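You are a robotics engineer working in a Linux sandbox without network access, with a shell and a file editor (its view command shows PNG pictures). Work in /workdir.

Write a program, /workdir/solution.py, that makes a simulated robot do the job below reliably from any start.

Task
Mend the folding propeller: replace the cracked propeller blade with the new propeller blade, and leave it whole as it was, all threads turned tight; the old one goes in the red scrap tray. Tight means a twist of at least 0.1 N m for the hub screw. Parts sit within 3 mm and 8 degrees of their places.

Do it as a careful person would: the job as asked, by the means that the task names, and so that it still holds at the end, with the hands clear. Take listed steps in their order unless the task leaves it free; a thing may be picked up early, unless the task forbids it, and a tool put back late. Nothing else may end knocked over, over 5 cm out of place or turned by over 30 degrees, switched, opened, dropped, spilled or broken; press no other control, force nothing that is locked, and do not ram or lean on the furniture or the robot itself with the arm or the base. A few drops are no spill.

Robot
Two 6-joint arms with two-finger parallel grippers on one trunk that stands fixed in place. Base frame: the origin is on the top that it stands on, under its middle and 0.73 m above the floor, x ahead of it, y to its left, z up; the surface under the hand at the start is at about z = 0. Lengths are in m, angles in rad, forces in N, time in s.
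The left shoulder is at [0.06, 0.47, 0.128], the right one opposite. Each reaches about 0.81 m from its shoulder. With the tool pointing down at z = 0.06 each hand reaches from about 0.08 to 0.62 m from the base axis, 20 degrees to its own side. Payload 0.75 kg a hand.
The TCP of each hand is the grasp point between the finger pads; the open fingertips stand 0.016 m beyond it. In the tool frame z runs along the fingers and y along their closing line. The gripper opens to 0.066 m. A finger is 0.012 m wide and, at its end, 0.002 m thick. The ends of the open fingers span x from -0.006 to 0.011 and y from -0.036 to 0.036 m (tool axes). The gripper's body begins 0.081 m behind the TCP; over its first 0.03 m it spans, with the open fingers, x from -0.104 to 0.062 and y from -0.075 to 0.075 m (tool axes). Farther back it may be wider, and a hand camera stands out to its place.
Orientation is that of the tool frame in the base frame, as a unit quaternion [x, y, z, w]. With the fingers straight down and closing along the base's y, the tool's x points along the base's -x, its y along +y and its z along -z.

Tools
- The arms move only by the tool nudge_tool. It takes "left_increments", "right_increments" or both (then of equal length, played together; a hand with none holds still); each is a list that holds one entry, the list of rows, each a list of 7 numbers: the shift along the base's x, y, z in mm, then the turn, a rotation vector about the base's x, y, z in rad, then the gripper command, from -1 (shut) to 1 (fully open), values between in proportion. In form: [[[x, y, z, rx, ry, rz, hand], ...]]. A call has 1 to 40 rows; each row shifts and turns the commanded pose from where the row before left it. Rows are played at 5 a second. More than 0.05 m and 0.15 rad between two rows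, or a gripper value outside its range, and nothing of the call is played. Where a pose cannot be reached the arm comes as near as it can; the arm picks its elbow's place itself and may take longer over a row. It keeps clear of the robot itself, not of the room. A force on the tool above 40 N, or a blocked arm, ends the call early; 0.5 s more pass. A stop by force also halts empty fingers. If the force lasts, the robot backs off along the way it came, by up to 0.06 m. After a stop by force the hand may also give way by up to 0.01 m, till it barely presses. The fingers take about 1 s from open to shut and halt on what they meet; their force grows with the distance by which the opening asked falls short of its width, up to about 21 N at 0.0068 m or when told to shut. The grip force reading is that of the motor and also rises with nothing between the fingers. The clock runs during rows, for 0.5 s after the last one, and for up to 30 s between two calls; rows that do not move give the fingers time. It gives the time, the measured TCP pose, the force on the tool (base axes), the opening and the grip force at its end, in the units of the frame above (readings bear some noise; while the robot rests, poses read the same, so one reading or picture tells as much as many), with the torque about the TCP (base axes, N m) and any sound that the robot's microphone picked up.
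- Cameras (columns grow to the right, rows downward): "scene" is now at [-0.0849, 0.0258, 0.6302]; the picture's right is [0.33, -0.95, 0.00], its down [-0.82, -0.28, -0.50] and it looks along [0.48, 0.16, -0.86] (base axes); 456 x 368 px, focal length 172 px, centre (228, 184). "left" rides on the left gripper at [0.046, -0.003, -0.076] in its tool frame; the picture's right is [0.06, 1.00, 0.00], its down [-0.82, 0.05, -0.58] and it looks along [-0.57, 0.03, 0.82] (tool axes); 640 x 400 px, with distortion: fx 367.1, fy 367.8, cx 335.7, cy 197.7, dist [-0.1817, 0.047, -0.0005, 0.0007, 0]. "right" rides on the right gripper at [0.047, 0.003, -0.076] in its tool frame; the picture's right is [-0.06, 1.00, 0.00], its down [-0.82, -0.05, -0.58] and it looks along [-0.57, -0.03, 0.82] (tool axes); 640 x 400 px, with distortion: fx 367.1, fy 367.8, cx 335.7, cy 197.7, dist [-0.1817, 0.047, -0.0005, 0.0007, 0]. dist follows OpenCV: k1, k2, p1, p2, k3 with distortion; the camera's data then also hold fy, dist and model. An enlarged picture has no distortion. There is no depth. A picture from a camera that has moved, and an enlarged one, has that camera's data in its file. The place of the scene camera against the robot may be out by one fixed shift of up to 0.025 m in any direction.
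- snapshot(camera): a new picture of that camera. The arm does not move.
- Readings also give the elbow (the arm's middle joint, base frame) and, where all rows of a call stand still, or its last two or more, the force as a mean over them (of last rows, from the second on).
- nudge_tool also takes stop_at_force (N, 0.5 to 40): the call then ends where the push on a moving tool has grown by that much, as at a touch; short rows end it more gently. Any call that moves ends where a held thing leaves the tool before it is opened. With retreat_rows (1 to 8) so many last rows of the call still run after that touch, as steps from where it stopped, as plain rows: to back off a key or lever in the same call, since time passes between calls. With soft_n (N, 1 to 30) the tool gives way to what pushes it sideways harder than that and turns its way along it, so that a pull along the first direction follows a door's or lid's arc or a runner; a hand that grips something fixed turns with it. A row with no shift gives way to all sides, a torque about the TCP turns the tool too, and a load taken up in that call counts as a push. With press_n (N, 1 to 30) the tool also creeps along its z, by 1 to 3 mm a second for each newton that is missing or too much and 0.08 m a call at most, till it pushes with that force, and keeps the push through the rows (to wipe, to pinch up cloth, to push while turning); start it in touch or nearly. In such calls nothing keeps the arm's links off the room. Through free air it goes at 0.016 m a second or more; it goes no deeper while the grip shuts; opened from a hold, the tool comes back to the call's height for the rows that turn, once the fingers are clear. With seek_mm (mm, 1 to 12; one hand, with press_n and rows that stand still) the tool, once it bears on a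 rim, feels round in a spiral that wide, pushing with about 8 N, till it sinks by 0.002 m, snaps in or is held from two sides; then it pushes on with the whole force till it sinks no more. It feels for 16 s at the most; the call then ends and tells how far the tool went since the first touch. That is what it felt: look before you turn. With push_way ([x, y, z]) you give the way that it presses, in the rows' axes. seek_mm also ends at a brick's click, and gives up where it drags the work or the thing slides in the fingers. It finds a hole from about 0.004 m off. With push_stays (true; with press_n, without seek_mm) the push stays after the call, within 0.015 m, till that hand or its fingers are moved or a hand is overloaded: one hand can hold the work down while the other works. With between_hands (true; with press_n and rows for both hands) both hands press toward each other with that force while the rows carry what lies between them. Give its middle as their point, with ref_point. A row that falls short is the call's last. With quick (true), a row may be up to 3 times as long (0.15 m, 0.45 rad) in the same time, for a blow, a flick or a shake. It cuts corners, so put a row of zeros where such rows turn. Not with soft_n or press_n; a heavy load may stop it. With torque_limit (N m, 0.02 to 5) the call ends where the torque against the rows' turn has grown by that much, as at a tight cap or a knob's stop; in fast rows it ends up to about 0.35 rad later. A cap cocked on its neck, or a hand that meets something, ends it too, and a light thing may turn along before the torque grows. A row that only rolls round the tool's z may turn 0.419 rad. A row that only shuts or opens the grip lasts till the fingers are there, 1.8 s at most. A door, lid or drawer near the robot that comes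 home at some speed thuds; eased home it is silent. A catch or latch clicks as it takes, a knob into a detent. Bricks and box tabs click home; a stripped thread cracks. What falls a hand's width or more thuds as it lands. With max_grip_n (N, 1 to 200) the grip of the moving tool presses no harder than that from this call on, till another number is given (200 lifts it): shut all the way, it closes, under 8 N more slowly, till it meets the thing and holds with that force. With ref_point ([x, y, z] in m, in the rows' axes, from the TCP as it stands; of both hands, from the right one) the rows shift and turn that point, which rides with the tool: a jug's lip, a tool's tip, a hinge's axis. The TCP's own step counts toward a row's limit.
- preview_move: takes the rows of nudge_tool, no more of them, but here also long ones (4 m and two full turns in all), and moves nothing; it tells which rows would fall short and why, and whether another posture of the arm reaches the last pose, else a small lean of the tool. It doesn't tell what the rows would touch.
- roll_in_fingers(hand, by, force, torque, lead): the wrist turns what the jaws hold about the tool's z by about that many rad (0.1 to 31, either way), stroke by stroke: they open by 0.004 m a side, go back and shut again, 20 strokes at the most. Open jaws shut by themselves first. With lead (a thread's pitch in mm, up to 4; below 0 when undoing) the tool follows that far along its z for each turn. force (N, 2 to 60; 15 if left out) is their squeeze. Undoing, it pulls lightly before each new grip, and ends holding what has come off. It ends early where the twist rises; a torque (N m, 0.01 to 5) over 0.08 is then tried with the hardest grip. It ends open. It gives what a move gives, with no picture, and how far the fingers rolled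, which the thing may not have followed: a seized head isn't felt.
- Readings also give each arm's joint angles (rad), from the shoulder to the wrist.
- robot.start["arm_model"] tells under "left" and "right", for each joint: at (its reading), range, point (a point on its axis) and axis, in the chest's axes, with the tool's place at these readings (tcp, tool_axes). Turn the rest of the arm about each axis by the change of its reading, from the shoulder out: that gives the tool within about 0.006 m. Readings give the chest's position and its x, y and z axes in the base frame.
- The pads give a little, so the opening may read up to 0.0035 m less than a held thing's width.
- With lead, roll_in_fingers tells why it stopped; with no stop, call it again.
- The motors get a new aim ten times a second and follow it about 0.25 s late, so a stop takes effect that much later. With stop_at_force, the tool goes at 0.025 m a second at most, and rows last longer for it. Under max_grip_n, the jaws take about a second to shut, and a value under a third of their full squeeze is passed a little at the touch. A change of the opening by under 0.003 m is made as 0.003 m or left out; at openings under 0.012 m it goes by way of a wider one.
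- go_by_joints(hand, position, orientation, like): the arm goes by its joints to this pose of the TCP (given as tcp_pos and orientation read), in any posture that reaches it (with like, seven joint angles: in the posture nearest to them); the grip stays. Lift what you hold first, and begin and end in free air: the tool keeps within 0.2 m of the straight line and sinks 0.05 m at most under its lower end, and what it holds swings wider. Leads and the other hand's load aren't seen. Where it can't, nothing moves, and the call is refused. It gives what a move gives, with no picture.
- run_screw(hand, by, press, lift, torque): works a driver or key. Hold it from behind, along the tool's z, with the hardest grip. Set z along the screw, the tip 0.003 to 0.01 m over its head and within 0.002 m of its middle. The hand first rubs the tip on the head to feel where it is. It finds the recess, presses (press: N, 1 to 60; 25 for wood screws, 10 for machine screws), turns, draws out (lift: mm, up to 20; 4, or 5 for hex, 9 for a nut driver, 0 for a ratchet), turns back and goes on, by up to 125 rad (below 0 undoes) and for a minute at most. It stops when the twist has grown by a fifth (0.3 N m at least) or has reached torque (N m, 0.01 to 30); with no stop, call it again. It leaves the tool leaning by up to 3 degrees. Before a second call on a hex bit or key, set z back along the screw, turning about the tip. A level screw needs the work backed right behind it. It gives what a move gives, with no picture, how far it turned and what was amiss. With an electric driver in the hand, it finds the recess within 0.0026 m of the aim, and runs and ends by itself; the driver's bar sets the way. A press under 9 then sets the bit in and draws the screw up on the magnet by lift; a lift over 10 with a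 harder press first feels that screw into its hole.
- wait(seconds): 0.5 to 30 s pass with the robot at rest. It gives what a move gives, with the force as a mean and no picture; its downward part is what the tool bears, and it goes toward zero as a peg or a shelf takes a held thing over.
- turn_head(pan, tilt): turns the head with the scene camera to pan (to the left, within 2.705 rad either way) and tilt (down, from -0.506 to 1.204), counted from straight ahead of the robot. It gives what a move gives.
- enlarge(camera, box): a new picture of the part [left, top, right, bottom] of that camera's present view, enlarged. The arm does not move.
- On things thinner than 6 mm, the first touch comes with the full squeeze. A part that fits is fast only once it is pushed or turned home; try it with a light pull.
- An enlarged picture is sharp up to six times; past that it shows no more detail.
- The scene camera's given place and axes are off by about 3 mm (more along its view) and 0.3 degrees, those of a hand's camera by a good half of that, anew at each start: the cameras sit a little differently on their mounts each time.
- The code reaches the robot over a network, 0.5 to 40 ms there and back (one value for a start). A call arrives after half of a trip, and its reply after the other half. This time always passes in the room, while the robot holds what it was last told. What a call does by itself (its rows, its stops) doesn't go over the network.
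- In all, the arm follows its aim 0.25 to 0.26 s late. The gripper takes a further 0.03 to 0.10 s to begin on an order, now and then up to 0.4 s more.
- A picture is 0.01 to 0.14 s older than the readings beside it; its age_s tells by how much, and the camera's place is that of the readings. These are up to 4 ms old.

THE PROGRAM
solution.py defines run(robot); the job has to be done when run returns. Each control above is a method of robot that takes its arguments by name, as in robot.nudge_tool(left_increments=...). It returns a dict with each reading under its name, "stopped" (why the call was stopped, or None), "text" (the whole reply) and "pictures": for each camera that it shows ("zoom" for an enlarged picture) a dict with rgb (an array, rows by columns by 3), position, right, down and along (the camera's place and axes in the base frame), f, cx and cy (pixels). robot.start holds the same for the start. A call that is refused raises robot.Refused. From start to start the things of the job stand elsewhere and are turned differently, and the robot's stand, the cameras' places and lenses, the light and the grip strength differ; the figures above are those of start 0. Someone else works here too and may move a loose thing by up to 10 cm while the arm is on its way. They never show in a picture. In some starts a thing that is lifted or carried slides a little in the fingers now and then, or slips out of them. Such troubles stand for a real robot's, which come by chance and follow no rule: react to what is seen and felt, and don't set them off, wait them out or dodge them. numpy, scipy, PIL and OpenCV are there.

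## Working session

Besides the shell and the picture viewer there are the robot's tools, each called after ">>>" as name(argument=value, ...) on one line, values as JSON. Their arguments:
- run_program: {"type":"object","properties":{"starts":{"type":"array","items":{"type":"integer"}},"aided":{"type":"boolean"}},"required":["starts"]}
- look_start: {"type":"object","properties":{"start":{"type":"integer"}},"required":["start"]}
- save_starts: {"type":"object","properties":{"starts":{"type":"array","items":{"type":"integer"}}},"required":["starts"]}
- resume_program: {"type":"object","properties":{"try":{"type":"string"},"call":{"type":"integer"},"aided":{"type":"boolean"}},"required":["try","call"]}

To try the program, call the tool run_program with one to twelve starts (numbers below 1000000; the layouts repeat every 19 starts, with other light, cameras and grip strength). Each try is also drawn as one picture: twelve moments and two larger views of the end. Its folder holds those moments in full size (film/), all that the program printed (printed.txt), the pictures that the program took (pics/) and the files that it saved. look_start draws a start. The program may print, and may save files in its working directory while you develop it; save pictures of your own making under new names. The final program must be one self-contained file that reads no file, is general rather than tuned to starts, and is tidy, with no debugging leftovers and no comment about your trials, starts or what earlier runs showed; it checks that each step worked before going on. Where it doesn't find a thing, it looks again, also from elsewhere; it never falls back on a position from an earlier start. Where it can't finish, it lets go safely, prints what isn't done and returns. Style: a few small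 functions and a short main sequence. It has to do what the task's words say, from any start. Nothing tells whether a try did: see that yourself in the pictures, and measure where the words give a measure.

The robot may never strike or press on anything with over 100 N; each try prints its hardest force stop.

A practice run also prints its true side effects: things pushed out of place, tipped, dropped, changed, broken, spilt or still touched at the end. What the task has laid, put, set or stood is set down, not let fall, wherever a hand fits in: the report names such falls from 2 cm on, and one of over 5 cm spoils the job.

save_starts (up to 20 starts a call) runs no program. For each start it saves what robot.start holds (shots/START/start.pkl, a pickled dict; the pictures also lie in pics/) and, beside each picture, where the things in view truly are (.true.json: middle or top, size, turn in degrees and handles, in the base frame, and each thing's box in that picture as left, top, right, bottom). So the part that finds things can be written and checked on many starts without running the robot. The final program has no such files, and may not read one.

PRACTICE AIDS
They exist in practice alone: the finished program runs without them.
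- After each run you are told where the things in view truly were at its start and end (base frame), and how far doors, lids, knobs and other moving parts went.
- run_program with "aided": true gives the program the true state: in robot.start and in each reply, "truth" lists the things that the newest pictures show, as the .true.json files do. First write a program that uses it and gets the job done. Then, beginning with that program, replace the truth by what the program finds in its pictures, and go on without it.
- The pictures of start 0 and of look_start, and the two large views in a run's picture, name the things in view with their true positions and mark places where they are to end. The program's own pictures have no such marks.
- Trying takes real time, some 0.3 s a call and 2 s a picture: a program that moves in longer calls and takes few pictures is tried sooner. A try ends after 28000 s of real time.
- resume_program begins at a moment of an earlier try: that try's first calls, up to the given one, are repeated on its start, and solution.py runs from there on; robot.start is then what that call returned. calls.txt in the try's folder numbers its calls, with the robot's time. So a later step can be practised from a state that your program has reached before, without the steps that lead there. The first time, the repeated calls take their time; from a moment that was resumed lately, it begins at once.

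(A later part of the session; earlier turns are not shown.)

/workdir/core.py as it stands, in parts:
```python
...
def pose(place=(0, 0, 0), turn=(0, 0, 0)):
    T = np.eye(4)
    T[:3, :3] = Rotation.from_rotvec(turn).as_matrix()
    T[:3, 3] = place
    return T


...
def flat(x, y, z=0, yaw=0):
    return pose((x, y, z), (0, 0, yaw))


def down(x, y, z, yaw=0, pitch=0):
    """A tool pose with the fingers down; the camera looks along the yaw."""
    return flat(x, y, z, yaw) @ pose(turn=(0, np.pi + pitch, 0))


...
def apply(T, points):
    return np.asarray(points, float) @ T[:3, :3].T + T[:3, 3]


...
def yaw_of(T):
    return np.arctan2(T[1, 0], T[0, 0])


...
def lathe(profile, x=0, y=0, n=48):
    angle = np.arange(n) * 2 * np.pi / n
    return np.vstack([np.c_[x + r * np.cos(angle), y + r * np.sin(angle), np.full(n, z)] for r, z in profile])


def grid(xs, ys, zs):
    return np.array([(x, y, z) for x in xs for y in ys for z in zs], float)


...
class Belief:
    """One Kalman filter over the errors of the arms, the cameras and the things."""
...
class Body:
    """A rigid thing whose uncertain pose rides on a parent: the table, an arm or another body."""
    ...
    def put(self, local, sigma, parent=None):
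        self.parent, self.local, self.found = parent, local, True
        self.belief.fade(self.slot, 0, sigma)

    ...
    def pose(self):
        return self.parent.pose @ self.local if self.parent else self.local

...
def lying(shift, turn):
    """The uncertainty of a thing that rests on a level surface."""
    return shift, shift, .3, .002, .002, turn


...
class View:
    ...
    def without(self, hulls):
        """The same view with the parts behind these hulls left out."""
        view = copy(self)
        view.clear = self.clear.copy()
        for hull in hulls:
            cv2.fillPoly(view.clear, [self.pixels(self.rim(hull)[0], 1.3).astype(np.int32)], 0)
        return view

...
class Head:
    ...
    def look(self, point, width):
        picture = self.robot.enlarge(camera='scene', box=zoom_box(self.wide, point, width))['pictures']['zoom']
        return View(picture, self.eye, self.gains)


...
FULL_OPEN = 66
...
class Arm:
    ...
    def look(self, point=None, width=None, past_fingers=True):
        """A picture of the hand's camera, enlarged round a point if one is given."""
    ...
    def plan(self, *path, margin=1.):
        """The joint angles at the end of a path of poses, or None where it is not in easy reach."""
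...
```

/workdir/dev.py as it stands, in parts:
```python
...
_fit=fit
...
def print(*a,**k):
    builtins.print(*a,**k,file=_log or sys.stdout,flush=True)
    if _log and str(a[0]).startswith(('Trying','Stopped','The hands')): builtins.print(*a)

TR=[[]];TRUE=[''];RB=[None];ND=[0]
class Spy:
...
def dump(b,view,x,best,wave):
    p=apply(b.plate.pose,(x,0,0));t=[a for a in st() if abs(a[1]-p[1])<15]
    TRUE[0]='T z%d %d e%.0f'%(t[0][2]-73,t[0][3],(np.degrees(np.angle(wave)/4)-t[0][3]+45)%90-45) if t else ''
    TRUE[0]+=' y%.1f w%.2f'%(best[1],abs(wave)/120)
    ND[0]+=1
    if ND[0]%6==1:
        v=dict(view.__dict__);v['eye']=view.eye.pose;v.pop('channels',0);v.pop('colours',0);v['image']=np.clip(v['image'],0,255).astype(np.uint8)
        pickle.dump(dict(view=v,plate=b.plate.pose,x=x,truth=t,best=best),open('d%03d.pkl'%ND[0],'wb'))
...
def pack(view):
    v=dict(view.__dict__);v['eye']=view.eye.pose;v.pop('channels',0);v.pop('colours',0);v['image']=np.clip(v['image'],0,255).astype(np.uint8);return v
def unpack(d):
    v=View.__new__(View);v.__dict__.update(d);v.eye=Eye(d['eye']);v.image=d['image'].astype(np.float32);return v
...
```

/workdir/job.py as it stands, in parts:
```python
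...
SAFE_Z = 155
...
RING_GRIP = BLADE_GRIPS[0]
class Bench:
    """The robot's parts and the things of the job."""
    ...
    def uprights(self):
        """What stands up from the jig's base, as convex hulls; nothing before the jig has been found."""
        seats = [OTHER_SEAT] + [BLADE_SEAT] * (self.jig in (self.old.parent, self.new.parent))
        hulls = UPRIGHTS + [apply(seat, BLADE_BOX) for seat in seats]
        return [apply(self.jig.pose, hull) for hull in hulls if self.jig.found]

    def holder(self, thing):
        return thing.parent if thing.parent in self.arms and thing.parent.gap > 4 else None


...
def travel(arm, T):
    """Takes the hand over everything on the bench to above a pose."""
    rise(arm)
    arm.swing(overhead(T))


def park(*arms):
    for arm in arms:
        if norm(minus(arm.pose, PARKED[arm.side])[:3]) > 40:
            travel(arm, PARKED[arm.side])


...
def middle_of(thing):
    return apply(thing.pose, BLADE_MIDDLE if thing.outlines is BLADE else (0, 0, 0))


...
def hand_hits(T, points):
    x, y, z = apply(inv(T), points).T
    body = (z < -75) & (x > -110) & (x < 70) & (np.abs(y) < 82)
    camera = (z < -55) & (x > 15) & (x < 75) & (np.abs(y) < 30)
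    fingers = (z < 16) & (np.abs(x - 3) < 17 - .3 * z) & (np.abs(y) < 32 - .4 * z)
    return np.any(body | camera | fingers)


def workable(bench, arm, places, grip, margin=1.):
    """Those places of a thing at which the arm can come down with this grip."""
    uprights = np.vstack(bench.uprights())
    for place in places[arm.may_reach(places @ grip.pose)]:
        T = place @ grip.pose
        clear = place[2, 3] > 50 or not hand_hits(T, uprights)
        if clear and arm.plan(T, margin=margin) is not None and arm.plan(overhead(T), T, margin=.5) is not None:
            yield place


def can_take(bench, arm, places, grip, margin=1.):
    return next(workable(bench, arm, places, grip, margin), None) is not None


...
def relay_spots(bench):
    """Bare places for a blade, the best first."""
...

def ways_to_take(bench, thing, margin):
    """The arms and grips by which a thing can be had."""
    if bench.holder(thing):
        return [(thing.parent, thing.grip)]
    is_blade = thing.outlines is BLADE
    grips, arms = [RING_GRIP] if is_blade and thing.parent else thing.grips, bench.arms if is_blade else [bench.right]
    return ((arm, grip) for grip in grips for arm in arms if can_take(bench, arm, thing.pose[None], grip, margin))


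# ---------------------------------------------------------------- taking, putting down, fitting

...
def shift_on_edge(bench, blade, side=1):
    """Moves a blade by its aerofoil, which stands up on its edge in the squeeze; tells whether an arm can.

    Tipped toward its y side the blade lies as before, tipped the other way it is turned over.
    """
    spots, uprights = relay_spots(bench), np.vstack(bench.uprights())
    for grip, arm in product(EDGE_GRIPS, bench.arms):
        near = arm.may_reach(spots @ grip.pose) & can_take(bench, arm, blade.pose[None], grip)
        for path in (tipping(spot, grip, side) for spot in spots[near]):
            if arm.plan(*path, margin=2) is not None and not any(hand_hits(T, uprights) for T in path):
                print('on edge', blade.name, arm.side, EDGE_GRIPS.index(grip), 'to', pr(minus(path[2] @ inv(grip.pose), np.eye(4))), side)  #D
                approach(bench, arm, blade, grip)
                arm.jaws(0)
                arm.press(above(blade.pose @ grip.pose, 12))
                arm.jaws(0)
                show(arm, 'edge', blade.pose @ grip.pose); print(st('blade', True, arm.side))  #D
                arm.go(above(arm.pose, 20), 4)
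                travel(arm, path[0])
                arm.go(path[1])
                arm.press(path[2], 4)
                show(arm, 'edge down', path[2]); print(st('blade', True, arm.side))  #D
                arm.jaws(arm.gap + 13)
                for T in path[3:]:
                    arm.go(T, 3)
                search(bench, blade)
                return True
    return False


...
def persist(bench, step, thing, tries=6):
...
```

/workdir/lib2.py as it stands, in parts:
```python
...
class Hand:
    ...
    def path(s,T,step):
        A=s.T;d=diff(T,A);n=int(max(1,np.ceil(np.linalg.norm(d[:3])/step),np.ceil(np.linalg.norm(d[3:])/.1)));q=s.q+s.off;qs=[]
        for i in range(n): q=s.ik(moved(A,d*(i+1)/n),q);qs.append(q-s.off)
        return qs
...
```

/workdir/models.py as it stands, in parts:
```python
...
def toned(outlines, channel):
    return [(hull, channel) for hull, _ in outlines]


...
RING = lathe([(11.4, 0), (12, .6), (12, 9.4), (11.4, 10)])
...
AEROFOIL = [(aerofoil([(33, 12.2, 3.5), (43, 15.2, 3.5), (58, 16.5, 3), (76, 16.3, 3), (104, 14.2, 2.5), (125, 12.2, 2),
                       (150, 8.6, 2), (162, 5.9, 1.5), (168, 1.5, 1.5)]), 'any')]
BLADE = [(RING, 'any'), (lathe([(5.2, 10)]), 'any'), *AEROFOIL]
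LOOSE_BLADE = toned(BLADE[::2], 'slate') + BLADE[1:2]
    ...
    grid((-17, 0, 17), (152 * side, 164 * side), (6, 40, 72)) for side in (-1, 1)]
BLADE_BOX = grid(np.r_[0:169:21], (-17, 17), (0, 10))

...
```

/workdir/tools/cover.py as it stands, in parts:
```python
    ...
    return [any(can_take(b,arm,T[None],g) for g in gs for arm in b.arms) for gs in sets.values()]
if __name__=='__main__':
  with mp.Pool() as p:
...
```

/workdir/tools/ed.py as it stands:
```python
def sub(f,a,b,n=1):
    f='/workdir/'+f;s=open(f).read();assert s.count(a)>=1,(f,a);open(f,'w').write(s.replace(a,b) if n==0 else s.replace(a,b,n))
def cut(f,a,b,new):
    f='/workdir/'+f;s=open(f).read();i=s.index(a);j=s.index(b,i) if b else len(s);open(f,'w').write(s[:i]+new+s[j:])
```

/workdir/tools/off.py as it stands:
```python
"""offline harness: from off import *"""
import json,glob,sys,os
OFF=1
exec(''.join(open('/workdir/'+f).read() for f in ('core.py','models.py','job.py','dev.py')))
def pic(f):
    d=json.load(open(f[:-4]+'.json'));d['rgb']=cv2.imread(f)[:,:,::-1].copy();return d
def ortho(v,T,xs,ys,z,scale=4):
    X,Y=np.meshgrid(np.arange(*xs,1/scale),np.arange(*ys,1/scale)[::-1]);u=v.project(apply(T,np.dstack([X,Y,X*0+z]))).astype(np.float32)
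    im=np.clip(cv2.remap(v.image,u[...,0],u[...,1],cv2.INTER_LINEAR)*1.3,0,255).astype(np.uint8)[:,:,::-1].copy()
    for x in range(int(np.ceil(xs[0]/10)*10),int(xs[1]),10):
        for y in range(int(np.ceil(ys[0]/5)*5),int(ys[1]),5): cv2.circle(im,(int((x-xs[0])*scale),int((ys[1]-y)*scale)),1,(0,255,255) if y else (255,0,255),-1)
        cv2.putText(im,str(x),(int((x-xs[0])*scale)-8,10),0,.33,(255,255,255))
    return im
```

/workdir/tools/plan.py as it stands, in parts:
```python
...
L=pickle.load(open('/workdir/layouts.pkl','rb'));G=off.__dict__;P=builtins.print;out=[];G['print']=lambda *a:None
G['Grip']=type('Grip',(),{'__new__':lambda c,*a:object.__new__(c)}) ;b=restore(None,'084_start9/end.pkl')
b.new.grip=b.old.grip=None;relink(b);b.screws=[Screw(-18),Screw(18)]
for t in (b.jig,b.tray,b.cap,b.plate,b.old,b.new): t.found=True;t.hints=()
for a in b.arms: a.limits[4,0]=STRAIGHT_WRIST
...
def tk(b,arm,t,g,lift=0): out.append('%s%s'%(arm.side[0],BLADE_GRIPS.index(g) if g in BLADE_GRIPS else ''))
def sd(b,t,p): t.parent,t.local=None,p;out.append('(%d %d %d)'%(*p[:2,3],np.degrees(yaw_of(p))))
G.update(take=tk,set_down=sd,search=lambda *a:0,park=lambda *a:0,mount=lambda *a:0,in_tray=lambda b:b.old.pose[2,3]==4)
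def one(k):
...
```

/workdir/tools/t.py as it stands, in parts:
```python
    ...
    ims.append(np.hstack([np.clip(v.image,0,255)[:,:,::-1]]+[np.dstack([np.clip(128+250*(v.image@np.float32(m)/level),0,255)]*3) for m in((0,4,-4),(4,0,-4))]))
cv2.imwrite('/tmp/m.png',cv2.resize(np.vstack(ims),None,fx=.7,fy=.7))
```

```bash
cd /workdir && python - <<'E'
import sys;sys.path.insert(0,'tools')
from ed import *
sub('models.py',"BLADE_BOX =","TRAY_RIM = np.vstack([grid(np.r_[-115:116:10], (-37.5, 37.5), [22]), grid((-115, 115), np.r_[-30:31:10], [22])])\nBLADE_BOX =")
sub('job.py','''    def holder(self, thing):''','''    def obstacles(self):
        return np.vstack([*self.uprights(), apply(self.tray.pose, TRAY_RIM)])

    def holder(self, thing):''')
sub('job.py',"    uprights = np.vstack(bench.uprights())\n    for place","    obstacles = bench.obstacles()\n    for place")
sub('job.py',"not hand_hits(T, uprights)\n","not hand_hits(T, obstacles)\n")
sub('job.py',"spots, uprights = relay_spots(bench), np.vstack(bench.uprights())","spots, obstacles = relay_spots(bench), bench.obstacles()")
sub('job.py',"not any(hand_hits(T, uprights) for T in path)","not any(hand_hits(T, obstacles) for T in path)")
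cut('job.py','def ways_to_take(','# ---------------------------------------------------------------- taking','''def blade_grips(blade):
    """The grips that suit a blade where it is; by the hub or on a slope, those that keep the hand upright."""
    lean = lambda grip: np.arccos(-(blade.pose @ grip.pose)[2, 2])
    if blade.parent:
        return [RING_GRIP]
    if blade.pose[2, 3] > 50:
        return [grip for grip in blade.grips if lean(grip) < .3]
    return [grip for grip in blade.grips if lean(grip) < .7]


def ways_to_take(bench, thing, margin):
    """The arms and grips by which a thing can be had."""
    if bench.holder(thing):
        return [(thing.parent, thing.grip)]
    grips, arms = (blade_grips(thing), bench.arms) if thing.outlines is BLADE else (thing.grips, [bench.right])
    return ((arm, grip) for grip in grips for arm in arms if can_take(bench, arm, thing.pose[None], grip, margin))


''')
sub('job.py','''    lean = lambda grip: np.arccos(-(blade.pose @ grip.pose)[2, 2])
    if blade.parent:
        return [RING_GRIP]
    if blade.pose[2, 3] > 50:
        return [grip for grip in blade.grips if lean(grip) < .3]
    return [grip for grip in blade.grips if lean(grip) < .7]
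''','''    lean = .3 if blade.pose[2, 3] > 50 else .7
    return [RING_GRIP] if blade.parent else [grip for grip in blade.grips if -(blade.pose @ grip.pose)[2, 2] > np.cos(lean)]
''')
sub('job.py','by the hub or on a slope, those that keep the hand upright."""','up by the hub the hand has to stay nearly upright."""')
sub('tools/plan.py',"spots, uprights = relay_spots(bench), np.vstack(bench.uprights())","spots, uprights = relay_spots(bench), bench.obstacles()")
sub('tools/plan.py',"def sd(b,t,p):","G['block_corners']=lambda b:np.zeros((0,4,4))\ndef sd(b,t,p,s=None):")
E
cd /tmp/w && PYTHONPATH=/workdir/tools timeout 550 python /workdir/tools/plan.py 0 38 2>&1 | cut -c1-170 | sed -E 's/r\(?[0-9]* \([-0-9 ]*\) r[0-9]* \([-0-9 ]*\)//'
```

```text
Traceback (most recent call last):
  File "/workdir/tools/plan.py", line 1, in <module>
    from off import *
  File "/workdir/tools/off.py", line 4, in <module>
    exec(''.join(open('/workdir/'+f).read() for f in ('core.py','models.py','job.py','dev.py')))
    ~~~~^^^^^^^^^^^^^^^^^^^^^^^^^^^^^^^^^^^^^^^^^^^^^^^^^^^^^^^^^^^^^^^^^^^^^^^^^^^^^^^^^^^^^^^^
  File "<string>", line 7, in <module>
ModuleNotFoundError: No module named 'cv2'
```

```bash
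cd /tmp/w && timeout 550 python /workdir/tools/plan.py 0 38 2>&1 | cut -c1-170 | sed -E 's/r\(?[0-9]* \([-0-9 ]*\) r[0-9]* \([-0-9 ]*\)//'
```

```text
Traceback (most recent call last):
  File "/workdir/tools/plan.py", line 5, in <module>
    b.new.grip=b.old.grip=None;relink(b);b.screws=[Screw(-18),Screw(18)]
                               ~~~~~~^^^
  File "<string>", line 1651, in relink
AttributeError: 'Bench' object has no attribute 'parts'. Did you mean: 'arms'?
```

```bash
cd /tmp/w && sed -i "s#084_start9/end.pkl#101_start100/end.pkl#; s/t.found=True;t.hints=()/t.found=True;t.fallen=False/" /workdir/tools/plan.py && timeout 570 python /workdir/tools/plan.py 0 38 2>&1 | cut -c1-170 | sed -E 's/r\(?[0-9]* \([-0-9 ]*\) r[0-9]* \([-0-9 ]*\)//'
```

```text
multiprocessing.pool.RemoteTraceback: 
"""
Traceback (most recent call last):
  File "/workdir/tools/plan.py", line 38, in one
    try: put_aside(b,b.cap);put_aside(b,b.plate);scrap(b,b.old);out.append('|');fit_blade(b,b.new)
                                                                                ~~~~~~~~~^^^^^^^^^
  File "<string>", line 1473, in fit_blade
TypeError: <lambda>() got an unexpected keyword argument 'entry'
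"""

The above exception was the direct cause of the following exception:

Traceback (most recent call last):
  File "/workdir/tools/plan.py", line 43, in <module>
    for r in p.imap(one,range(int(sys.argv[1]),int(sys.argv[2]))): P(r,flush=True)
             ~~~~~~^^^^^^^^^^^^^^^^^^^^^^^^^^^^^^^^^^^^^^^^^^^^^^
TypeError: <lambda>() got an unexpected keyword argument 'entry'
```

```bash
cd /tmp/w && sed -i "s/mount=lambda \*a:0/mount=lambda *a,**k:0/" /workdir/tools/plan.py && timeout 570 python /workdir/tools/plan.py 0 38 2>&1 | cut -c1-170 | sed -E 's/r\(?[0-9]* \([-0-9 ]*\) r[0-9]* \([-0-9 ]*\)//'
```

```text
0/0  l0 (420 298 -89) | l32 (196 -96 75) r0 1s
1/1  r0 (236 0 -75) l0 (470 248 -89) | l0 (236 0 -75) r0 2s
2/2  r0 (236 0 -150) l0 (470 248 -89) | l0 (236 0 -150) r0 1s
3/3  r0 (348 -49 90) | l56 (164 -192 -75) r0 2s
4/4  r0 (236 0 75) l0 (470 148 -89) | r18 (260 -16 119) r0 1s
5/5  r0 (228 0 150) l0 (420 248 -89) | EDGEl4 (140 64 45) l6 (220 0 -89) r0 3s
6/6  r0 (220 0 -135) l0 (420 248 -89) | l0 (220 0 -135) r0 1s
7/7  r0 (244 0 -150) l0 (470 248 -89) | l0 (244 0 -150) r0 1s
8/8  r0 (236 -48 -165) l0 (470 248 -89) | l18 (276 -144 119) r0 1s
9/9  r0 (156 -240 -89) r31 (370 92 90) | l45 (356 16 -75) r6 (164 -112 -89) r0 6s
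10/10  r0 (228 0 150) l0 (420 198 -89) | l0 (228 0 150) r0 2s
11/11  r0 (228 16 -150) l0 (470 248 -89) | l6 (252 16 -165) r0 1s
12/12  r0 (220 0 89) l0 (420 248 -89) | l0 (220 0 89) r0 1s
13/13  r0 (236 0 -150) l0 (470 198 -89) | l0 (236 0 -150) r0 2s
14/14  r0 (236 0 -89) l0 (470 198 -89) | l18 (268 16 -135) r0 2s
15/15  r0 (228 0 89) l0 (420 198 -89) | l56 (172 -112 -75) r0 2s
16/16  r0 (244 -48 -150) l0 (424 128 -89) | r0 1s
17/17  r0 (228 0 89) l0 (420 198 -89) | l7 (220 0 89) r0 1s
18/18  r0 (228 0 -150) l0 (420 198 -89) | l0 (228 0 -150) r0 1s
0/19  l0 (420 298 -89) | l32 (164 -80 59) r0 1s
1/20  r0 (236 0 -75) l0 (470 248 -89) | l0 (236 0 -75) r0 2s
2/21  r0 (236 0 -150) l0 (470 248 -89) | l0 (236 0 -150) r0 1s
3/22  r0 (348 -49 90) | l0 (180 48 150) r0 3s
4/23  r0 (236 0 75) l0 (470 148 -89) | r18 (244 -16 119) r0 1s
5/24  r0 (228 0 150) l0 (420 248 -89) | EDGEl2 (196 0 75) r0 1s
6/25  r0 (220 0 -135) l0 (420 248 -89) | l0 (220 0 -135) r0 1s
7/26  r0 (244 0 -150) l0 (470 248 -89) | l0 (244 0 -150) r0 1s
8/27  r0 (204 -32 -135) l0 (470 248 -89) | l6 (236 -48 150) r0 2s
9/28  r0 (156 -240 -89) r31 (370 92 90) | l45 (356 16 -75) r6 (164 -112 -89) r0 6s
10/29  r0 (228 0 150) l0 (420 198 -89) | l0 (228 0 150) r0 2s
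11/30  r0 (228 16 -150) l0 (470 248 -89) | l6 (228 16 -150) r0 1s
12/31  r0 (220 0 89) l0 (420 248 -89) | l0 (220 0 89) r0 1s
13/32  r0 (236 0 -150) l0 (470 198 -89) | l0 (236 0 -150) r0 2s
14/33  r0 (236 0 -89) l0 (470 198 -89) | l18 (268 16 -135) r0 1s
15/34  r0 (228 0 89) l0 (420 198 -89) | l32 (204 48 59) r0 2s
16/35  r0 (244 -48 -150) l0 (424 128 -89) | r0 1s
17/36  r0 (228 0 89) l0 (420 198 -89) | l7 (220 0 89) r0 1s
18/37  r0 (228 0 -150) l0 (420 198 -89) | l0 (228 0 -150) r0 1s
```

```bash
cd /workdir && cat > e.py <<'E'
def side_views(b,t):
    n=0
    for ang in (90,-90,55,-55,125,-125):
        for arm,(d,tw) in product(b.arms,((185,0),(140,0),(185,.35),(185,-.35))):
            T=flat(*middle_of(t)[:2],0,yaw_of(t.pose)+np.radians(ang))@down(-d,0,SAFE_Z,tw)
            if arm.plan(T) is not None and n<4:
                park(*(o for o in b.arms if o is not arm));arm.opening=FULL_OPEN;travel(arm,T);v=arm.look(middle_of(t),230).without(b.uprights());n+=1
                tr=[(a['centre'],a['yaw'],a['tilt']) for a in TR[0] if a['name']=='propeller blade' and norm(np.array(a['centre'])*1e3-middle_of(t))<45]
                v=pack(v);v['image']=cv2.imencode('.png',v['image'])[1];v['clear']=cv2.imencode('.png',v['clear'])[1];ND[0]+=1
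                pickle.dump(dict(view=v,pose=t.pose,truth=tr,ang=ang,arm=arm.side),open('s%03d.pkl'%ND[0],'wb'));print('SIDE',ang,arm.side,d,tw,tr)
                break
def main(robot):
    robot=Spy(robot);b=Bench(robot);t=b.new;persist(b,survey,b.jig)
    try:
        if not list(ways_to_take(b,t,1)): shift_on_edge(b,t)
        else: persist(b,put_aside,t)
        for k in range(4):
            side_views(b,t)
            if k<3: persist(b,lambda b,t:print('FLIP',shift_on_edge(b,t,-1)),t)
    except Failure as f: print('FAILED',f)
    park(*b.arms)
E
./mk
```

```text
(no output)
```

>>> run_program(starts=[20,22,24,27,29,32], aided=true)

```text
start 20: the program ran to its end; ended at 358 s after 230 calls; force stops 0; side effects: none; picture: runs/102_start20/film.png
truly, at the start (base frame, m): propeller blade middle [0.355, 0.046, 0.067], turned 90.0 degrees; propeller blade middle [0.194, 0.057, 0.005], turned -133.0 degrees; hub plate middle [0.355, -0.05, 0.08], turned -90.0 degrees; spinner cap middle [0.355, -0.05, 0.094], turned -90.0 degrees; cracked propeller blade middle [0.355, -0.146, 0.067], turned -90.0 degrees; scrap top [0.47, 0.17, 0.004], turned -90.0 degrees; red scrap tray middle [0.47, 0.17, 0.011], turned -90.0 degrees; cross screwdriver middle [0.173, -0.236, 0.015], turned 78.0 degrees; screw block middle [0.423, -0.137, 0.004], turned -96.0 degrees; lens cap middle [0.275, 0.405, 0.006], turned -90.0 degrees; camera lens middle [0.46, 0.405, 0.015], turned -90.0 degrees; propeller leaflet middle [0.639, -0.084, 0.133], turned -91.0 degrees; large silver thumb nut middle [0.275, 0.48, 0.007], turned -90.0 degrees
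truly, at the end (base frame, m): propeller blade middle [0.355, 0.046, 0.067], turned 90.0 degrees; propeller blade middle [0.227, -0.148, 0.002], turned -58.0 degrees; hub plate middle [0.355, -0.05, 0.08], turned -90.0 degrees; spinner cap middle [0.355, -0.05, 0.094], turned -90.0 degrees; cracked propeller blade middle [0.355, -0.146, 0.067], turned -90.0 degrees; scrap top [0.47, 0.17, 0.004], turned -90.0 degrees; lens cap middle [0.275, 0.405, 0.006], turned -90.0 degrees; cross screwdriver middle [0.173, -0.236, 0.015], turned 79.0 degrees; large silver thumb nut middle [0.275, 0.48, 0.007], turned -90.0 degrees; camera lens middle [0.46, 0.405, 0.015], turned -90.0 degrees; screw block middle [0.423, -0.137, 0.004], turned -96.0 degrees; pan motor middle [0.275, 0.555, 0.01], turned -90.0 degrees; survey camera middle [0.46, 0.515, 0.022], turned -90.0 degrees; red scrap tray middle [0.47, 0.17, 0.011], turned -90.0 degrees; gimbal yoke middle [0.62, -0.38, 0.033], turned -92.0 degrees; gimbal mounting plate middle [0.36, 0.68, 0.024], turned -90.0 degrees

start 22: the program ran to its end; ended at 231 s after 143 calls; force stops 0; side effects: none; picture: runs/102_start22/film.png
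truly, at the start (base frame, m): propeller blade middle [0.255, 0.046, 0.067], turned 90.0 degrees; propeller blade middle [0.19, 0.233, 0.005], turned -125.0 degrees; hub plate middle [0.255, -0.05, 0.08], turned -90.0 degrees; spinner cap middle [0.255, -0.05, 0.094], turned -90.0 degrees; cracked propeller blade middle [0.255, -0.146, 0.067], turned -90.0 degrees; scrap top [0.347, 0.028, 0.004], turned -89.0 degrees; propeller leaflet middle [0.519, 0.015, 0.133], turned -92.0 degrees; red scrap tray middle [0.347, 0.028, 0.011], turned -89.0 degrees; screw block middle [0.347, -0.211, 0.004], turned -62.0 degrees; cross screwdriver middle [0.115, -0.156, 0.015], turned 61.0 degrees; gimbal yoke middle [0.52, -0.38, 0.033], turned -92.0 degrees; camera lens middle [0.36, 0.405, 0.015], turned -90.0 degrees; lens cap middle [0.175, 0.405, 0.006], turned -90.0 degrees
truly, at the end (base frame, m): propeller blade middle [0.255, 0.046, 0.067], turned 90.0 degrees; propeller blade middle [0.176, -0.034, 0.008], turned -90.0 degrees; hub plate middle [0.255, -0.05, 0.08], turned -90.0 degrees; spinner cap middle [0.255, -0.05, 0.094], turned -90.0 degrees; cracked propeller blade middle [0.255, -0.146, 0.067], turned -90.0 degrees; scrap top [0.347, 0.028, 0.004], turned -89.0 degrees; camera lens middle [0.36, 0.405, 0.015], turned -90.0 degrees; screw block middle [0.347, -0.211, 0.004], turned -62.0 degrees; lens cap middle [0.175, 0.405, 0.006], turned -90.0 degrees; survey camera middle [0.36, 0.515, 0.022], turned -90.0 degrees; large silver thumb nut middle [0.175, 0.48, 0.007], turned -90.0 degrees; gimbal yoke middle [0.52, -0.38, 0.033], turned -92.0 degrees; cross screwdriver middle [0.115, -0.156, 0.015], turned 61.0 degrees; pan motor middle [0.175,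 0.555, 0.01], turned -90.0 degrees; red scrap tray middle [0.347, 0.028, 0.011], turned -89.0 degrees; propeller leaflet middle [0.519, 0.015, 0.133], turned -92.0 degrees
Trying again: the new blade is not where it was

start 24: the program ran to its end; ended at 308 s after 217 calls; force stops 0; side effects: none; picture: runs/102_start24/film.png
truly, at the start (base frame, m): propeller blade middle [0.305, 0.046, 0.067], turned 90.0 degrees; propeller blade middle [0.061, 0.144, 0.005], turned 33.0 degrees; hub plate middle [0.305, -0.05, 0.08], turned -90.0 degrees; spinner cap middle [0.305, -0.05, 0.094], turned -90.0 degrees; cracked propeller blade middle [0.305, -0.146, 0.067], turned -90.0 degrees; scrap top [0.42, 0.17, 0.004], turned -90.0 degrees; screw block middle [0.402, -0.201, 0.004], turned -113.0 degrees; cross screwdriver middle [0.134, -0.133, 0.015], turned 118.0 degrees; propeller leaflet middle [0.594, -0.029, 0.133], turned -90.0 degrees; red scrap tray middle [0.42, 0.17, 0.011], turned -90.0 degrees; gimbal yoke middle [0.57, -0.38, 0.033], turned -92.0 degrees; lens cap middle [0.225, 0.405, 0.006], turned -90.0 degrees
truly, at the end (base frame, m): propeller blade middle [0.305, 0.046, 0.067], turned 90.0 degrees; propeller blade middle [0.162, 0.103, 0.002], turned 112.0 degrees; spinner cap middle [0.305, -0.05, 0.094], turned -90.0 degrees; cracked propeller blade middle [0.305, -0.146, 0.067], turned -90.0 degrees; scrap top [0.42, 0.17, 0.004], turned -90.0 degrees; lens cap middle [0.225, 0.405, 0.006], turned -90.0 degrees; camera lens middle [0.41, 0.405, 0.015], turned -90.0 degrees; large silver thumb nut middle [0.225, 0.48, 0.007], turned -90.0 degrees; screw block middle [0.402, -0.201, 0.004], turned -113.0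 degrees; survey camera middle [0.41, 0.515, 0.022], turned -90.0 degrees; red scrap tray middle [0.42, 0.17, 0.011], turned -90.0 degrees; pan motor middle [0.225, 0.555, 0.01], turned -90.0 degrees; cross screwdriver middle [0.134, -0.133, 0.015], turned 118.0 degrees; gimbal yoke middle [0.57, -0.38, 0.033], turned -92.0 degrees; gimbal mounting plate middle [0.31, 0.68, 0.024], turned -90.0 degrees; propeller leaflet middle [0.594, -0.029, 0.133], turned -90.0 degrees

start 27: the program ran to its end; ended at 332 s after 226 calls; force stops 0; side effects: none; picture: runs/102_start27/film.png
truly, at the start (base frame, m): propeller blade middle [0.355, 0.046, 0.067], turned 90.0 degrees; propeller blade middle [0.191, 0.049, 0.005], turned -26.0 degrees; hub plate middle [0.355, -0.05, 0.08], turned -90.0 degrees; spinner cap middle [0.355, -0.05, 0.094], turned -90.0 degrees; cracked propeller blade middle [0.355, -0.146, 0.067], turned -90.0 degrees; scrap top [0.47, 0.17, 0.004], turned -90.0 degrees; red scrap tray middle [0.47, 0.17, 0.011], turned -90.0 degrees; cross screwdriver middle [0.165, -0.235, 0.015], turned 67.0 degrees; screw block middle [0.462, -0.112, 0.004], turned -117.0 degrees; lens cap middle [0.275, 0.405, 0.006], turned -90.0 degrees; camera lens middle [0.46, 0.405, 0.015], turned -90.0 degrees; propeller leaflet middle [0.63, -0.029, 0.133], turned -93.0 degrees; large silver thumb nut middle [0.275, 0.48, 0.007], turned -90.0 degrees
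truly, at the end (base frame, m): propeller blade middle [0.355, 0.046, 0.067], turned 90.0 degrees; propeller blade middle [0.217, 0.124, 0.005], turned 111.0 degrees; hub plate middle [0.355, -0.05, 0.08], turned -90.0 degrees; spinner cap middle [0.355, -0.05, 0.094], turned -90.0 degrees; cracked propeller blade middle [0.355, -0.146, 0.067], turned -90.0 degrees; scrap top [0.47, 0.17, 0.004], turned -90.0 degrees; lens cap middle [0.275, 0.405, 0.006], turned -90.0 degrees; cross screwdriver middle [0.165, -0.235, 0.015], turned 67.0 degrees; large silver thumb nut middle [0.275, 0.48, 0.007], turned -90.0 degrees; camera lens middle [0.46, 0.405, 0.015], turned -90.0 degrees; pan motor middle [0.275, 0.555, 0.01], turned -90.0 degrees; survey camera middle [0.46, 0.515, 0.022], turned -90.0 degrees; red scrap tray middle [0.47, 0.17, 0.011], turned -90.0 degrees; screw block middle [0.462, -0.112, 0.004], turned -117.0 degrees; gimbal yoke middle [0.62, -0.38, 0.033], turned -92.0 degrees; gimbal mounting plate middle [0.36, 0.68, 0.024], turned -90.0 degrees

start 29: the program ran to its end; ended at 349 s after 222 calls; force stops 1, the hardest at 40 N; side effects: none; picture: runs/102_start29/film.png
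truly, at the start (base frame, m): propeller blade middle [0.305, -0.004, 0.067], turned 90.0 degrees; propeller blade middle [0.228, 0.184, 0.005], turned 71.0 degrees; hub plate middle [0.305, -0.1, 0.08], turned -90.0 degrees; spinner cap middle [0.305, -0.1, 0.094], turned -90.0 degrees; cracked propeller blade middle [0.305, -0.196, 0.067], turned -90.0 degrees; scrap top [0.42, 0.12, 0.004], turned -90.0 degrees; red scrap tray middle [0.42, 0.12, 0.011], turned -90.0 degrees; screw block middle [0.4, -0.156, 0.004], turned -108.0 degrees; propeller leaflet middle [0.583, -0.066, 0.133], turned -89.0 degrees; cross screwdriver middle [0.143, -0.237, 0.015], turned 109.0 degrees; gimbal yoke middle [0.57, -0.43, 0.033], turned -92.0 degrees; camera lens middle [0.41, 0.355, 0.015], turned -90.0 degrees; lens cap middle [0.225, 0.355, 0.006], turned -90.0 degrees
truly, at the end (base frame, m): propeller blade middle [0.305, -0.004, 0.067], turned 90.0 degrees; propeller blade middle [0.146, -0.009, 0.002], turned 152.0 degrees; spinner cap middle [0.305, -0.1, 0.094], turned -90.0 degrees; cracked propeller blade middle [0.305, -0.196, 0.067], turned -90.0 degrees; scrap top [0.42, 0.12, 0.004], turned -90.0 degrees; lens cap middle [0.225, 0.355, 0.006], turned -90.0 degrees; camera lens middle [0.41, 0.355, 0.015], turned -90.0 degrees; large silver thumb nut middle [0.225, 0.43, 0.007], turned -90.0 degrees; cross screwdriver middle [0.145, -0.236, 0.015], turned 106.0 degrees; survey camera middle [0.41, 0.465, 0.022], turned -90.0 degrees; pan motor middle [0.225, 0.505, 0.01], turned -90.0 degrees; screw block middle [0.4, -0.156, 0.004], turned -108.0 degrees; red scrap tray middle [0.42, 0.12, 0.011], turned -90.0 degrees; gimbal yoke middle [0.57, -0.43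, 0.033], turned -92.0 degrees; gimbal mounting plate middle [0.31, 0.63, 0.024], turned -90.0 degrees; propeller leaflet middle [0.583, -0.066, 0.133], turned -89.0 degrees

start 32: the program ran to its end; ended at 322 s after 218 calls; force stops 0; side effects: none; picture: runs/102_start32/film.png
truly, at the start (base frame, m): propeller blade middle [0.355, -0.004, 0.067], turned 90.0 degrees; propeller blade middle [0.309, 0.201, 0.005], turned -4.0 degrees; hub plate middle [0.355, -0.1, 0.08], turned -90.0 degrees; spinner cap middle [0.355, -0.1, 0.094], turned -90.0 degrees; cracked propeller blade middle [0.355, -0.196, 0.067], turned -90.0 degrees; scrap top [0.47, 0.12, 0.004], turned -90.0 degrees; cross screwdriver middle [0.23, -0.281, 0.015], turned 114.0 degrees; red scrap tray middle [0.47, 0.12, 0.011], turned -90.0 degrees; screw block middle [0.485, -0.187, 0.004], turned -80.0 degrees; lens cap middle [0.275, 0.355, 0.006], turned -90.0 degrees; camera lens middle [0.46, 0.355, 0.015], turned -90.0 degrees; propeller leaflet middle [0.639, -0.095, 0.133], turned -91.0 degrees; large silver thumb nut middle [0.275, 0.43, 0.007], turned -90.0 degrees; survey camera middle [0.46, 0.465, 0.022], turned -90.0 degrees
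truly, at the end (base frame, m): propeller blade middle [0.355, -0.004, 0.067], turned 90.0 degrees; propeller blade middle [0.212, 0.026, 0.002], turned -176.0 degrees; spinner cap middle [0.355, -0.1, 0.094], turned -90.0 degrees; cracked propeller blade middle [0.355, -0.196, 0.067], turned -90.0 degrees; scrap top [0.47, 0.12, 0.004], turned -90.0 degrees; lens cap middle [0.275, 0.355, 0.006], turned -90.0 degrees; cross screwdriver middle [0.23, -0.281, 0.015], turned 114.0 degrees; large silver thumb nut middle [0.275, 0.43, 0.007], turned -90.0 degrees; camera lens middle [0.46, 0.355, 0.015], turned -90.0 degrees; pan motor middle [0.275, 0.505, 0.01], turned -90.0 degrees; survey camera middle [0.46, 0.465, 0.022], turned -90.0 degrees; screw block middle [0.485, -0.187, 0.004], turned -80.0 degrees; red scrap tray middle [0.47, 0.12, 0.011], turned -90.0 degrees; gimbal mounting plate middle [0.36, 0.63, 0.024], turned -90.0 degrees; gimbal yoke middle [0.62, -0.43, 0.033], turned -92.0 degrees; propeller leaflet middle [0.639, -0.095, 0.133], turned -91.0 degrees
```

```bash
cd /workdir; for s in 20 22 24 27 29 32; do echo "== $s"; grep -E '^(SIDE|FLIP|on edge|edge|Trying|FAILED|  !!)' runs/102_start$s/log.txt | sed -E 's/SIDE (-?[0-9]+) (.)[a-z]+ [0-9]+ [-0-9.]+ \[\(\[.*\], [-0-9.]+, ([0-9]+)\)\]/S\1\2:\3/; s/^(edge( down)?) . t[0-9]+ .*gap/\1 gap/; s/on edge new blade/ON/' | tr -s ' ' | cut -c1-75 | tr '\n' '|'; echo; done
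cd /tmp/w && cat > fl4.py <<'E'
import sys;sys.path.insert(0,'/workdir/tools')
from off import *
from off import _fit
import pickle
def load(f):
    d=pickle.load(open(f,'rb'));v=d['view'];v['image']=cv2.imdecode(v['image'],-1);v['clear']=cv2.imdecode(v['clear'],-1);d['view']=unpack(v);return d
def prep(d):
    B=Belief();eye=Body(B);b=Body(B);v=d['view'];eye.put(v.eye.pose,(1,1,1,.003,.003,.003));v.eye=eye
    P=d['pose'];b.put(flat(*P[:2,3],0,yaw_of(P)),lying(4,.03));return v,b
if __name__=='__main__':
  R=[]
  for f in sorted(glob.glob('/workdir/runs/102_start*/s[0-9]*.pkl')):
    d=load(f)
    if len(d['truth'])!=1: continue
    v,b=prep(d);ok=_fit(v,b,LOOSE_BLADE,.25);c=apply(inv(b.pose),v.eye.pose[:3,3])
    b.put(b.pose,(1,1,1.5,.2,.02,.01));ok2=_fit(v,b,toned(AEROFOIL,'slate'),.3)
    R.append((d['truth'][0][2],d['ang'],round(c[1]/c[2],2),bool(ok),bool(ok2),round(np.degrees(np.arcsin(b.pose[2,1])),1),f[-16:-4]))
  for k in sorted(set((r[0],r[1]) for r in R)): print(k,[(float(r[2]),float(r[5])) if r[4] else 'X' for r in R if r[:2]==k])
E
python fl4.py
```

```text
== 20
S-90r:0|S-55l:0|S125r:0|S-125r:0|ON right 0 to [188. -80. 13. 18.2 -10.5 -59.4] -1|edge gap 4.6 |edge down gap 1.3 |FLIP True|S-90r:174|S-55l:174|S125r:174|S-125r:174|ON right 0 to [244. -16. 13. 17.1 -13.1 -74.2] -1|edge gap 28.7 |edge down gap 28.7 |FLIP True|S-90r:174|S-55l:174|S125r:174|S-125r:174|ON right 0 to [180. -80. 13. 18.2 -10.5 -59.4] -1|edge gap 28.8 |edge down gap 28.8 |FLIP True|S-90r:174|S-55l:174|S125r:174|S-125r:174|
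== 22
Trying again: the new blade is not where it was|S-90r:6|S-55l:6|S-125r:6|FLIP False|S-90r:6|S-55l:6|S-125r:6|FLIP False|S-90r:6|S-55l:6|S-125r:6|FLIP False|S-90r:6|S-55l:6|S-125r:6|
== 24
ON left 4 to [204. 96. 13. -18.2 -10.5 59.4] 1|edge gap 1.5 |edge down gap 1.5 |S90l:0|S-90l:0|S55l:0|S125l:0|ON left 4 to [140. 16. 13. 15.7 15.7 89. ] -1|edge gap 1.5 |edge down gap 1.3 |FLIP True|S90l:174|S55l:174|S125l:174|ON left 0 to [220. 80. 13. 14.1 18.4 103.8] -1|edge gap 4.2 |edge down gap 0.9 |FLIP True|S90l:0|S55l:0|S125l:0|ON left 1 to [180. 32. 13. 14.1 18.4 103.8] -1|edge gap 3.3 | !! left t277.8 stopped in row 7 (left hand): the held thing left the tool;|edge down gap 0.0 stopped in row 7 (left hand): the held thing left the too|FLIP True|S90l:174|S55l:174|S125l:174|
== 27
S90l:0|S55l:0|S-55r:0|S125l:0|ON left 3 to [252. 16. 13. 7. 26.2 148. ] -1|edge gap 2.7 |edge down gap 0.8 |FLIP True|S90l:174|S55l:174|S-55r:174|S125l:174|ON left 0 to [284. -32. 13. 3.8 28.8 162.7] -1|edge gap 28.6 |edge down gap 28.6 |FLIP True|S90l:174|S-90r:174|S55l:174|S-55r:174|ON left 0 to [236. 48. 13. 14.1 18.4 103.8] -1|edge gap 5.1 |edge down gap 1.8 |FLIP True|S90l:0|S55l:0|S125l:0|
== 29
S-90r:0|S-55r:0|S-125r:0|ON right 6 to [ 180. -192. 13. 18.2 -10.5 -59.4] -1|edge gap 3.4 | !! right t145.8 stopped in row 5 (right hand): the force on the tool passe|edge down gap 1.0 stopped in row 5 (right hand): the force on the tool pass|FLIP True|S-90r:174|S-55r:174|S125r:174|S-125r:174|ON right 0 to [ 228. -144. 13. 9.8 23.6 133.3] -1|edge gap 28.4 |edge down gap 28.4 |FLIP True|S90l:174|S55r:174|S-55r:174|S125l:174|ON right 6 to [212. -48. 13. 7. 26.2 148. ] -1|edge gap 28.1 |edge down gap 28.1 |FLIP True|S90l:174|S55l:174|S-55r:174|
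== 32
S-90r:0|S-125r:0|ON right 0 to [148. 16. 13. 19.6 5.2 29.7] -1|edge gap 5.9 |edge down gap 1.1 |FLIP True|S90r:174|S55r:174|S-125l:174|ON left 0 to [148. 80. 13. 19. 7.9 44.5] -1|edge gap 3.7 |edge down gap 1.1 |FLIP True|S90l:0|S55r:0|S125l:0|S-125l:0|ON left 0 to [ 284. 16. 13. 0. -31.3 -177.3] -1|edge gap 2.6 |edge down gap 1.5 |FLIP True|S90l:174|S-90r:174|S55l:174|S-55r:174|
(0, -125) [(0.84, 1.6), (0.84, -1.5), (0.82, -0.7), (0.81, 0.6)]
(0, -90) [(0.8, 0.6), (0.98, 2.0), (1.0, -1.7), (1.01, -1.2)]
(0, -55) [(0.83, -0.4), (0.81, 0.2), (0.84, -2.4)]
(0, 55) [(-0.87, 8.7), (-0.83, 8.2), (-0.84, 6.8), (-0.83, 7.2), (-0.81, 7.8)]
(0, 90) [(-0.99, 19.4), (-1.0, 5.7), (-0.98, 6.5), (-1.02, 6.0), (-0.81, 5.8)]
(0, 125) [(-0.8, 5.4), (-0.84, 7.4), (-0.79, 6.4), (-0.8, 6.9), (-0.81, 7.4), (-0.83, 6.1)]
(6, -125) [(0.83, 6.0), (0.87, 4.5), (0.82, -8.9), (0.83, 6.6)]
(6, -90) [(1.03, -0.5), 'X', 'X', (1.01, -1.1)]
(6, -55) [(0.83, 1.1), (0.82, 0.6), (0.83, 4.7), (0.83, 1.1)]
(174, -125) [(0.84, -0.2), (0.81, 4.0), (0.83, -0.5), (0.82, -1.0), (0.82, -0.5)]
(174, -90) [(0.99, -0.5), (0.8, 9.1), (0.98, -0.8), (1.0, -0.8), (1.0, -1.5), (1.0, -1.1)]
(174, -55) [(0.82, -0.3), (0.83, -1.1), (0.82, -0.0), (0.79, -0.6), (0.84, -2.0), (0.77, -0.0), (0.82, -0.7), (0.8, -0.3), (0.85, -1.5)]
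(174, 55) [(-0.84, 12.1), (-0.82, 12.1), (-0.84, 9.7), (-0.84, 11.7), (-0.85, 3.0), (-0.84, 12.0), (-0.8, 10.4), (-0.81, 10.8)]
(174, 90) [(-1.0, 10.5), (-1.01, 10.2), (-1.02, 10.5), (-1.01, 10.3), (-1.02, 10.2), (-1.01, 10.0), (-1.0, 10.7), (-1.0, 10.3)]
(174, 125) [(-0.81, 9.0), (-0.81, 8.8), (-0.81, 8.8), (-0.79, 7.8), (-0.8, 7.7), (-0.81, 9.2), (-0.85, 9.0), (-0.81, 9.6)]
```

```bash
cd /tmp/w && cat > fl5.py <<'E'
from fl4 import *
from off import _fit
G={}
for f in sorted(glob.glob('/workdir/runs/102_start*/s[0-9]*.pkl')):
    d=load(f)
    if len(d['truth'])==1 and abs(d['ang'])==90 and d['truth'][0][2] in(0,174):
        v,b=prep(d);_fit(v,b,LOOSE_BLADE,.25);im=ortho(v,b.pose,(-20,180),(-22,22),4,3)
        if d['ang']<0: im=im[::-1].copy()
        cv2.putText(im,'%s %d %d'%(f[-16:],d['ang'],d['truth'][0][2]),(5,125),0,.4,(255,255,255));G.setdefault((d['ang'],d['truth'][0][2]),[]).append(im)
cv2.imwrite('/tmp/m.png',np.hstack([np.vstack(G[90,t][::2][:3]+G[-90,t][:4]) for t in(0,174)]))
E
python fl5.py
```

```text
(no output)
```

View /tmp/m.png

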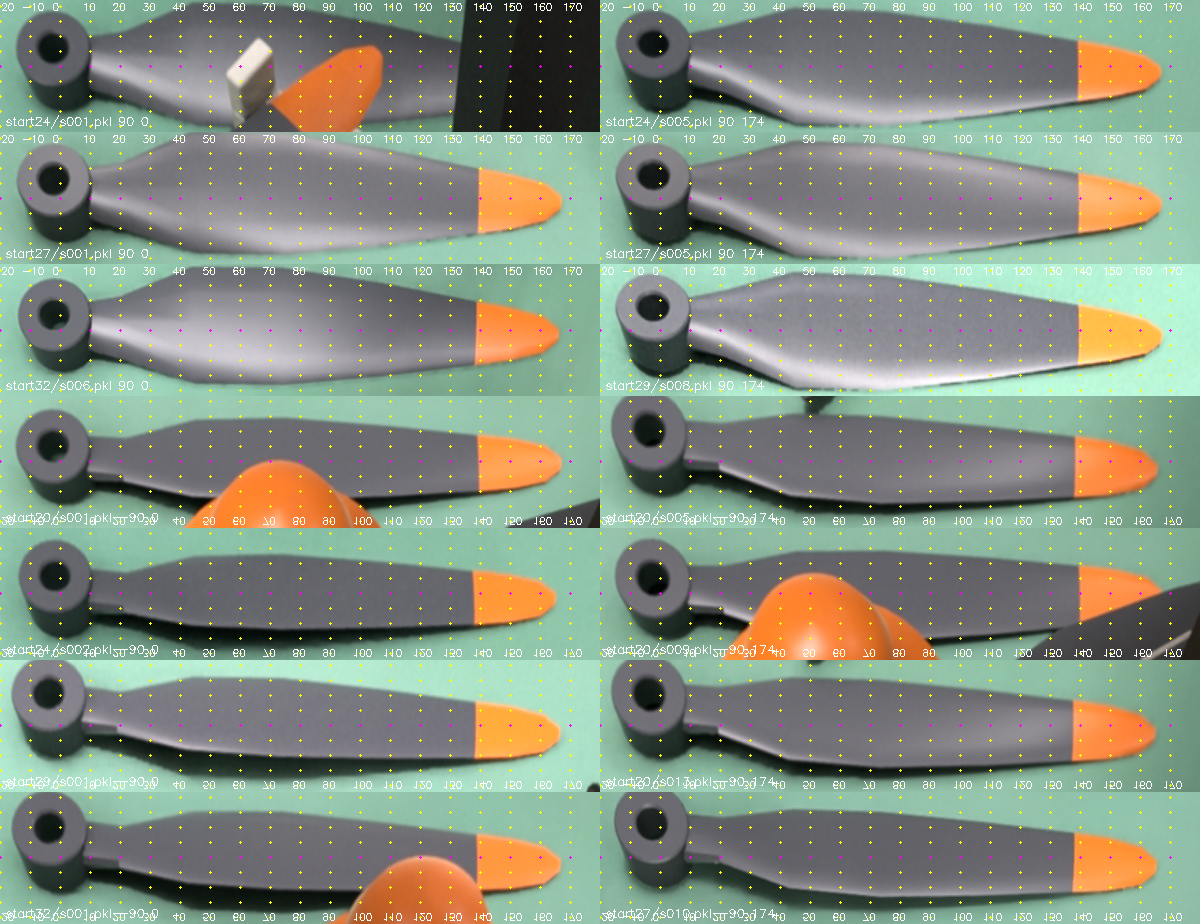

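```bash
cd /tmp/w && cat > fl6.py <<'E'
from fl4 import *
from off import _fit
D=[load(f)|dict(f=f) for f in sorted(glob.glob('/workdir/runs/102_start*/s[0-9]*.pkl'))]
D=[d for d in D if len(d['truth'])==1 and d['truth'][0][2] in(0,174)]
top=(lathe([(11.6,10)]),'any');hole=(lathe([(5.2,10)]),'dark')
for name,outl in dict(a=[top,(hole[0],'any')],b=[top,hole],c=[top],d=[top,hole,(RING,'slate')]).items():
  R=[]
  for d in D:
    v=copy(d['view']);v,b=prep(dict(d,view=v));ok=_fit(v,b,LOOSE_BLADE,.25)
    b.put(b.pose@pose((0,0,10),(-.048,0,0))@pose((0,0,-10)),(1,1,1,.2,.02,.0));ok2=_fit(v,b,outl,.5)
    R.append((d['truth'][0][2],d['ang']>0,np.degrees(np.arcsin(b.pose[2,1])) if ok2 else 99))
  R=np.array(R)
  for t in(0,174):
    for s in(0,1): print(name,t,s,np.sort(R[(R[:,0]==t)&(R[:,1]==s),2]).round(1))
E
python fl6.py
```

```text
a 0 0 [-2.8 -2.4 -2.2 -2.2 -2.1 -1.8 -1.3 -1.3 -0.9 -0.7  0. ]
a 0 1 [-1.2 -0.2 -0.1  0.2  0.3  0.3  0.3  0.5  0.6  0.7  1.4  1.6  1.8  2.7  2.8  5.5]
a 174 0 [-8.7 -8.1 -7.4 -7.3 -7.2 -7.1 -7.  -6.6 -6.3 -6.1 -5.9 -5.8 -5.8 -5.7 -5.6 -5.5 -5.3 -5.  -4.1 99. ]
a 174 1 [-6.1 -5.2 -4.9 -4.4 -4.  -4.  -3.6 -3.6 -3.6 -3.6 -3.5 -3.4 -3.4 -3.2 -3.1 -3.1 -3.  -2.9 -2.9 -2.7 -2.7 -2.6 -2.5 99. ]
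b 0 0 [-2.8 -2.4 -2.2 -2.2 -2.1 -1.8 -1.3 -1.3 -0.9 -0.7  0. ]
b 0 1 [-1.2 -0.2 -0.1  0.2  0.3  0.3  0.3  0.5  0.6  0.7  1.4  1.6  1.8  2.7  2.8  5.5]
b 174 0 [-8.7 -8.1 -7.4 -7.3 -7.2 -7.1 -7.  -6.6 -6.3 -6.1 -5.9 -5.8 -5.8 -5.7 -5.6 -5.5 -5.3 -5.  -4.1 99. ]
b 174 1 [-6.1 -5.2 -4.9 -4.4 -4.  -4.  -3.6 -3.6 -3.6 -3.6 -3.5 -3.4 -3.4 -3.2 -3.1 -3.1 -3.  -2.9 -2.9 -2.7 -2.7 -2.6 -2.5 99. ]
c 0 0 [-3.  -2.4 -2.3 -2.3 -2.2 -1.8 -1.4 -1.3 -1.1 -0.7  3.4]
c 0 1 [-2.6 -1.8 -0.3 -0.2  0.1  0.3  0.4  0.4  0.6  0.9  0.9  1.4  1.8  1.9  2.8  5. ]
c 174 0 [-8.3 -8.3 -7.6 -7.4 -7.3 -7.2 -7.2 -7.1 -6.9 -6.5 -6.2 -6.  -5.8 -5.6 -5.6 -5.5 -4.9 -4.3 99.  99. ]
c 174 1 [-6.6 -5.6 -5.3 -3.9 -3.2 -3.2 -3.1 -3.1 -3.  -3.  -3.  -2.9 -2.9 -2.8 -2.8 -2.8 -2.8 -2.7 -2.6 -2.5 -2.5 -2.4 -2.3 99. ]
d 0 0 [-2.8 -2.4 -2.3 -2.2 -2.  -1.9 -1.4 -1.4 -0.9 -0.9 -0.2]
d 0 1 [-0.  -0.   0.   0.1  0.2  0.4  0.5  0.5  1.   1.   1.5  1.7  1.9  2.9  2.9  5.2]
d 174 0 [-8.6 -8.6 -7.4 -7.3 -7.2 -6.9 -6.9 -6.6 -6.1 -6.1 -6.1 -6.  -5.7 -5.6 -5.4 -4.7 -4.7 -3.7 99.  99. ]
d 174 1 [-5.8 -4.8 -4.6 -3.9 -3.8 -3.4 -3.4 -3.3 -3.2 -3.2 -3.2 -3.1 -3.  -3.  -2.9 -2.9 -2.8 -2.7 -2.7 -2.6 -2.5 -2.3 -2.2 99. ]
```

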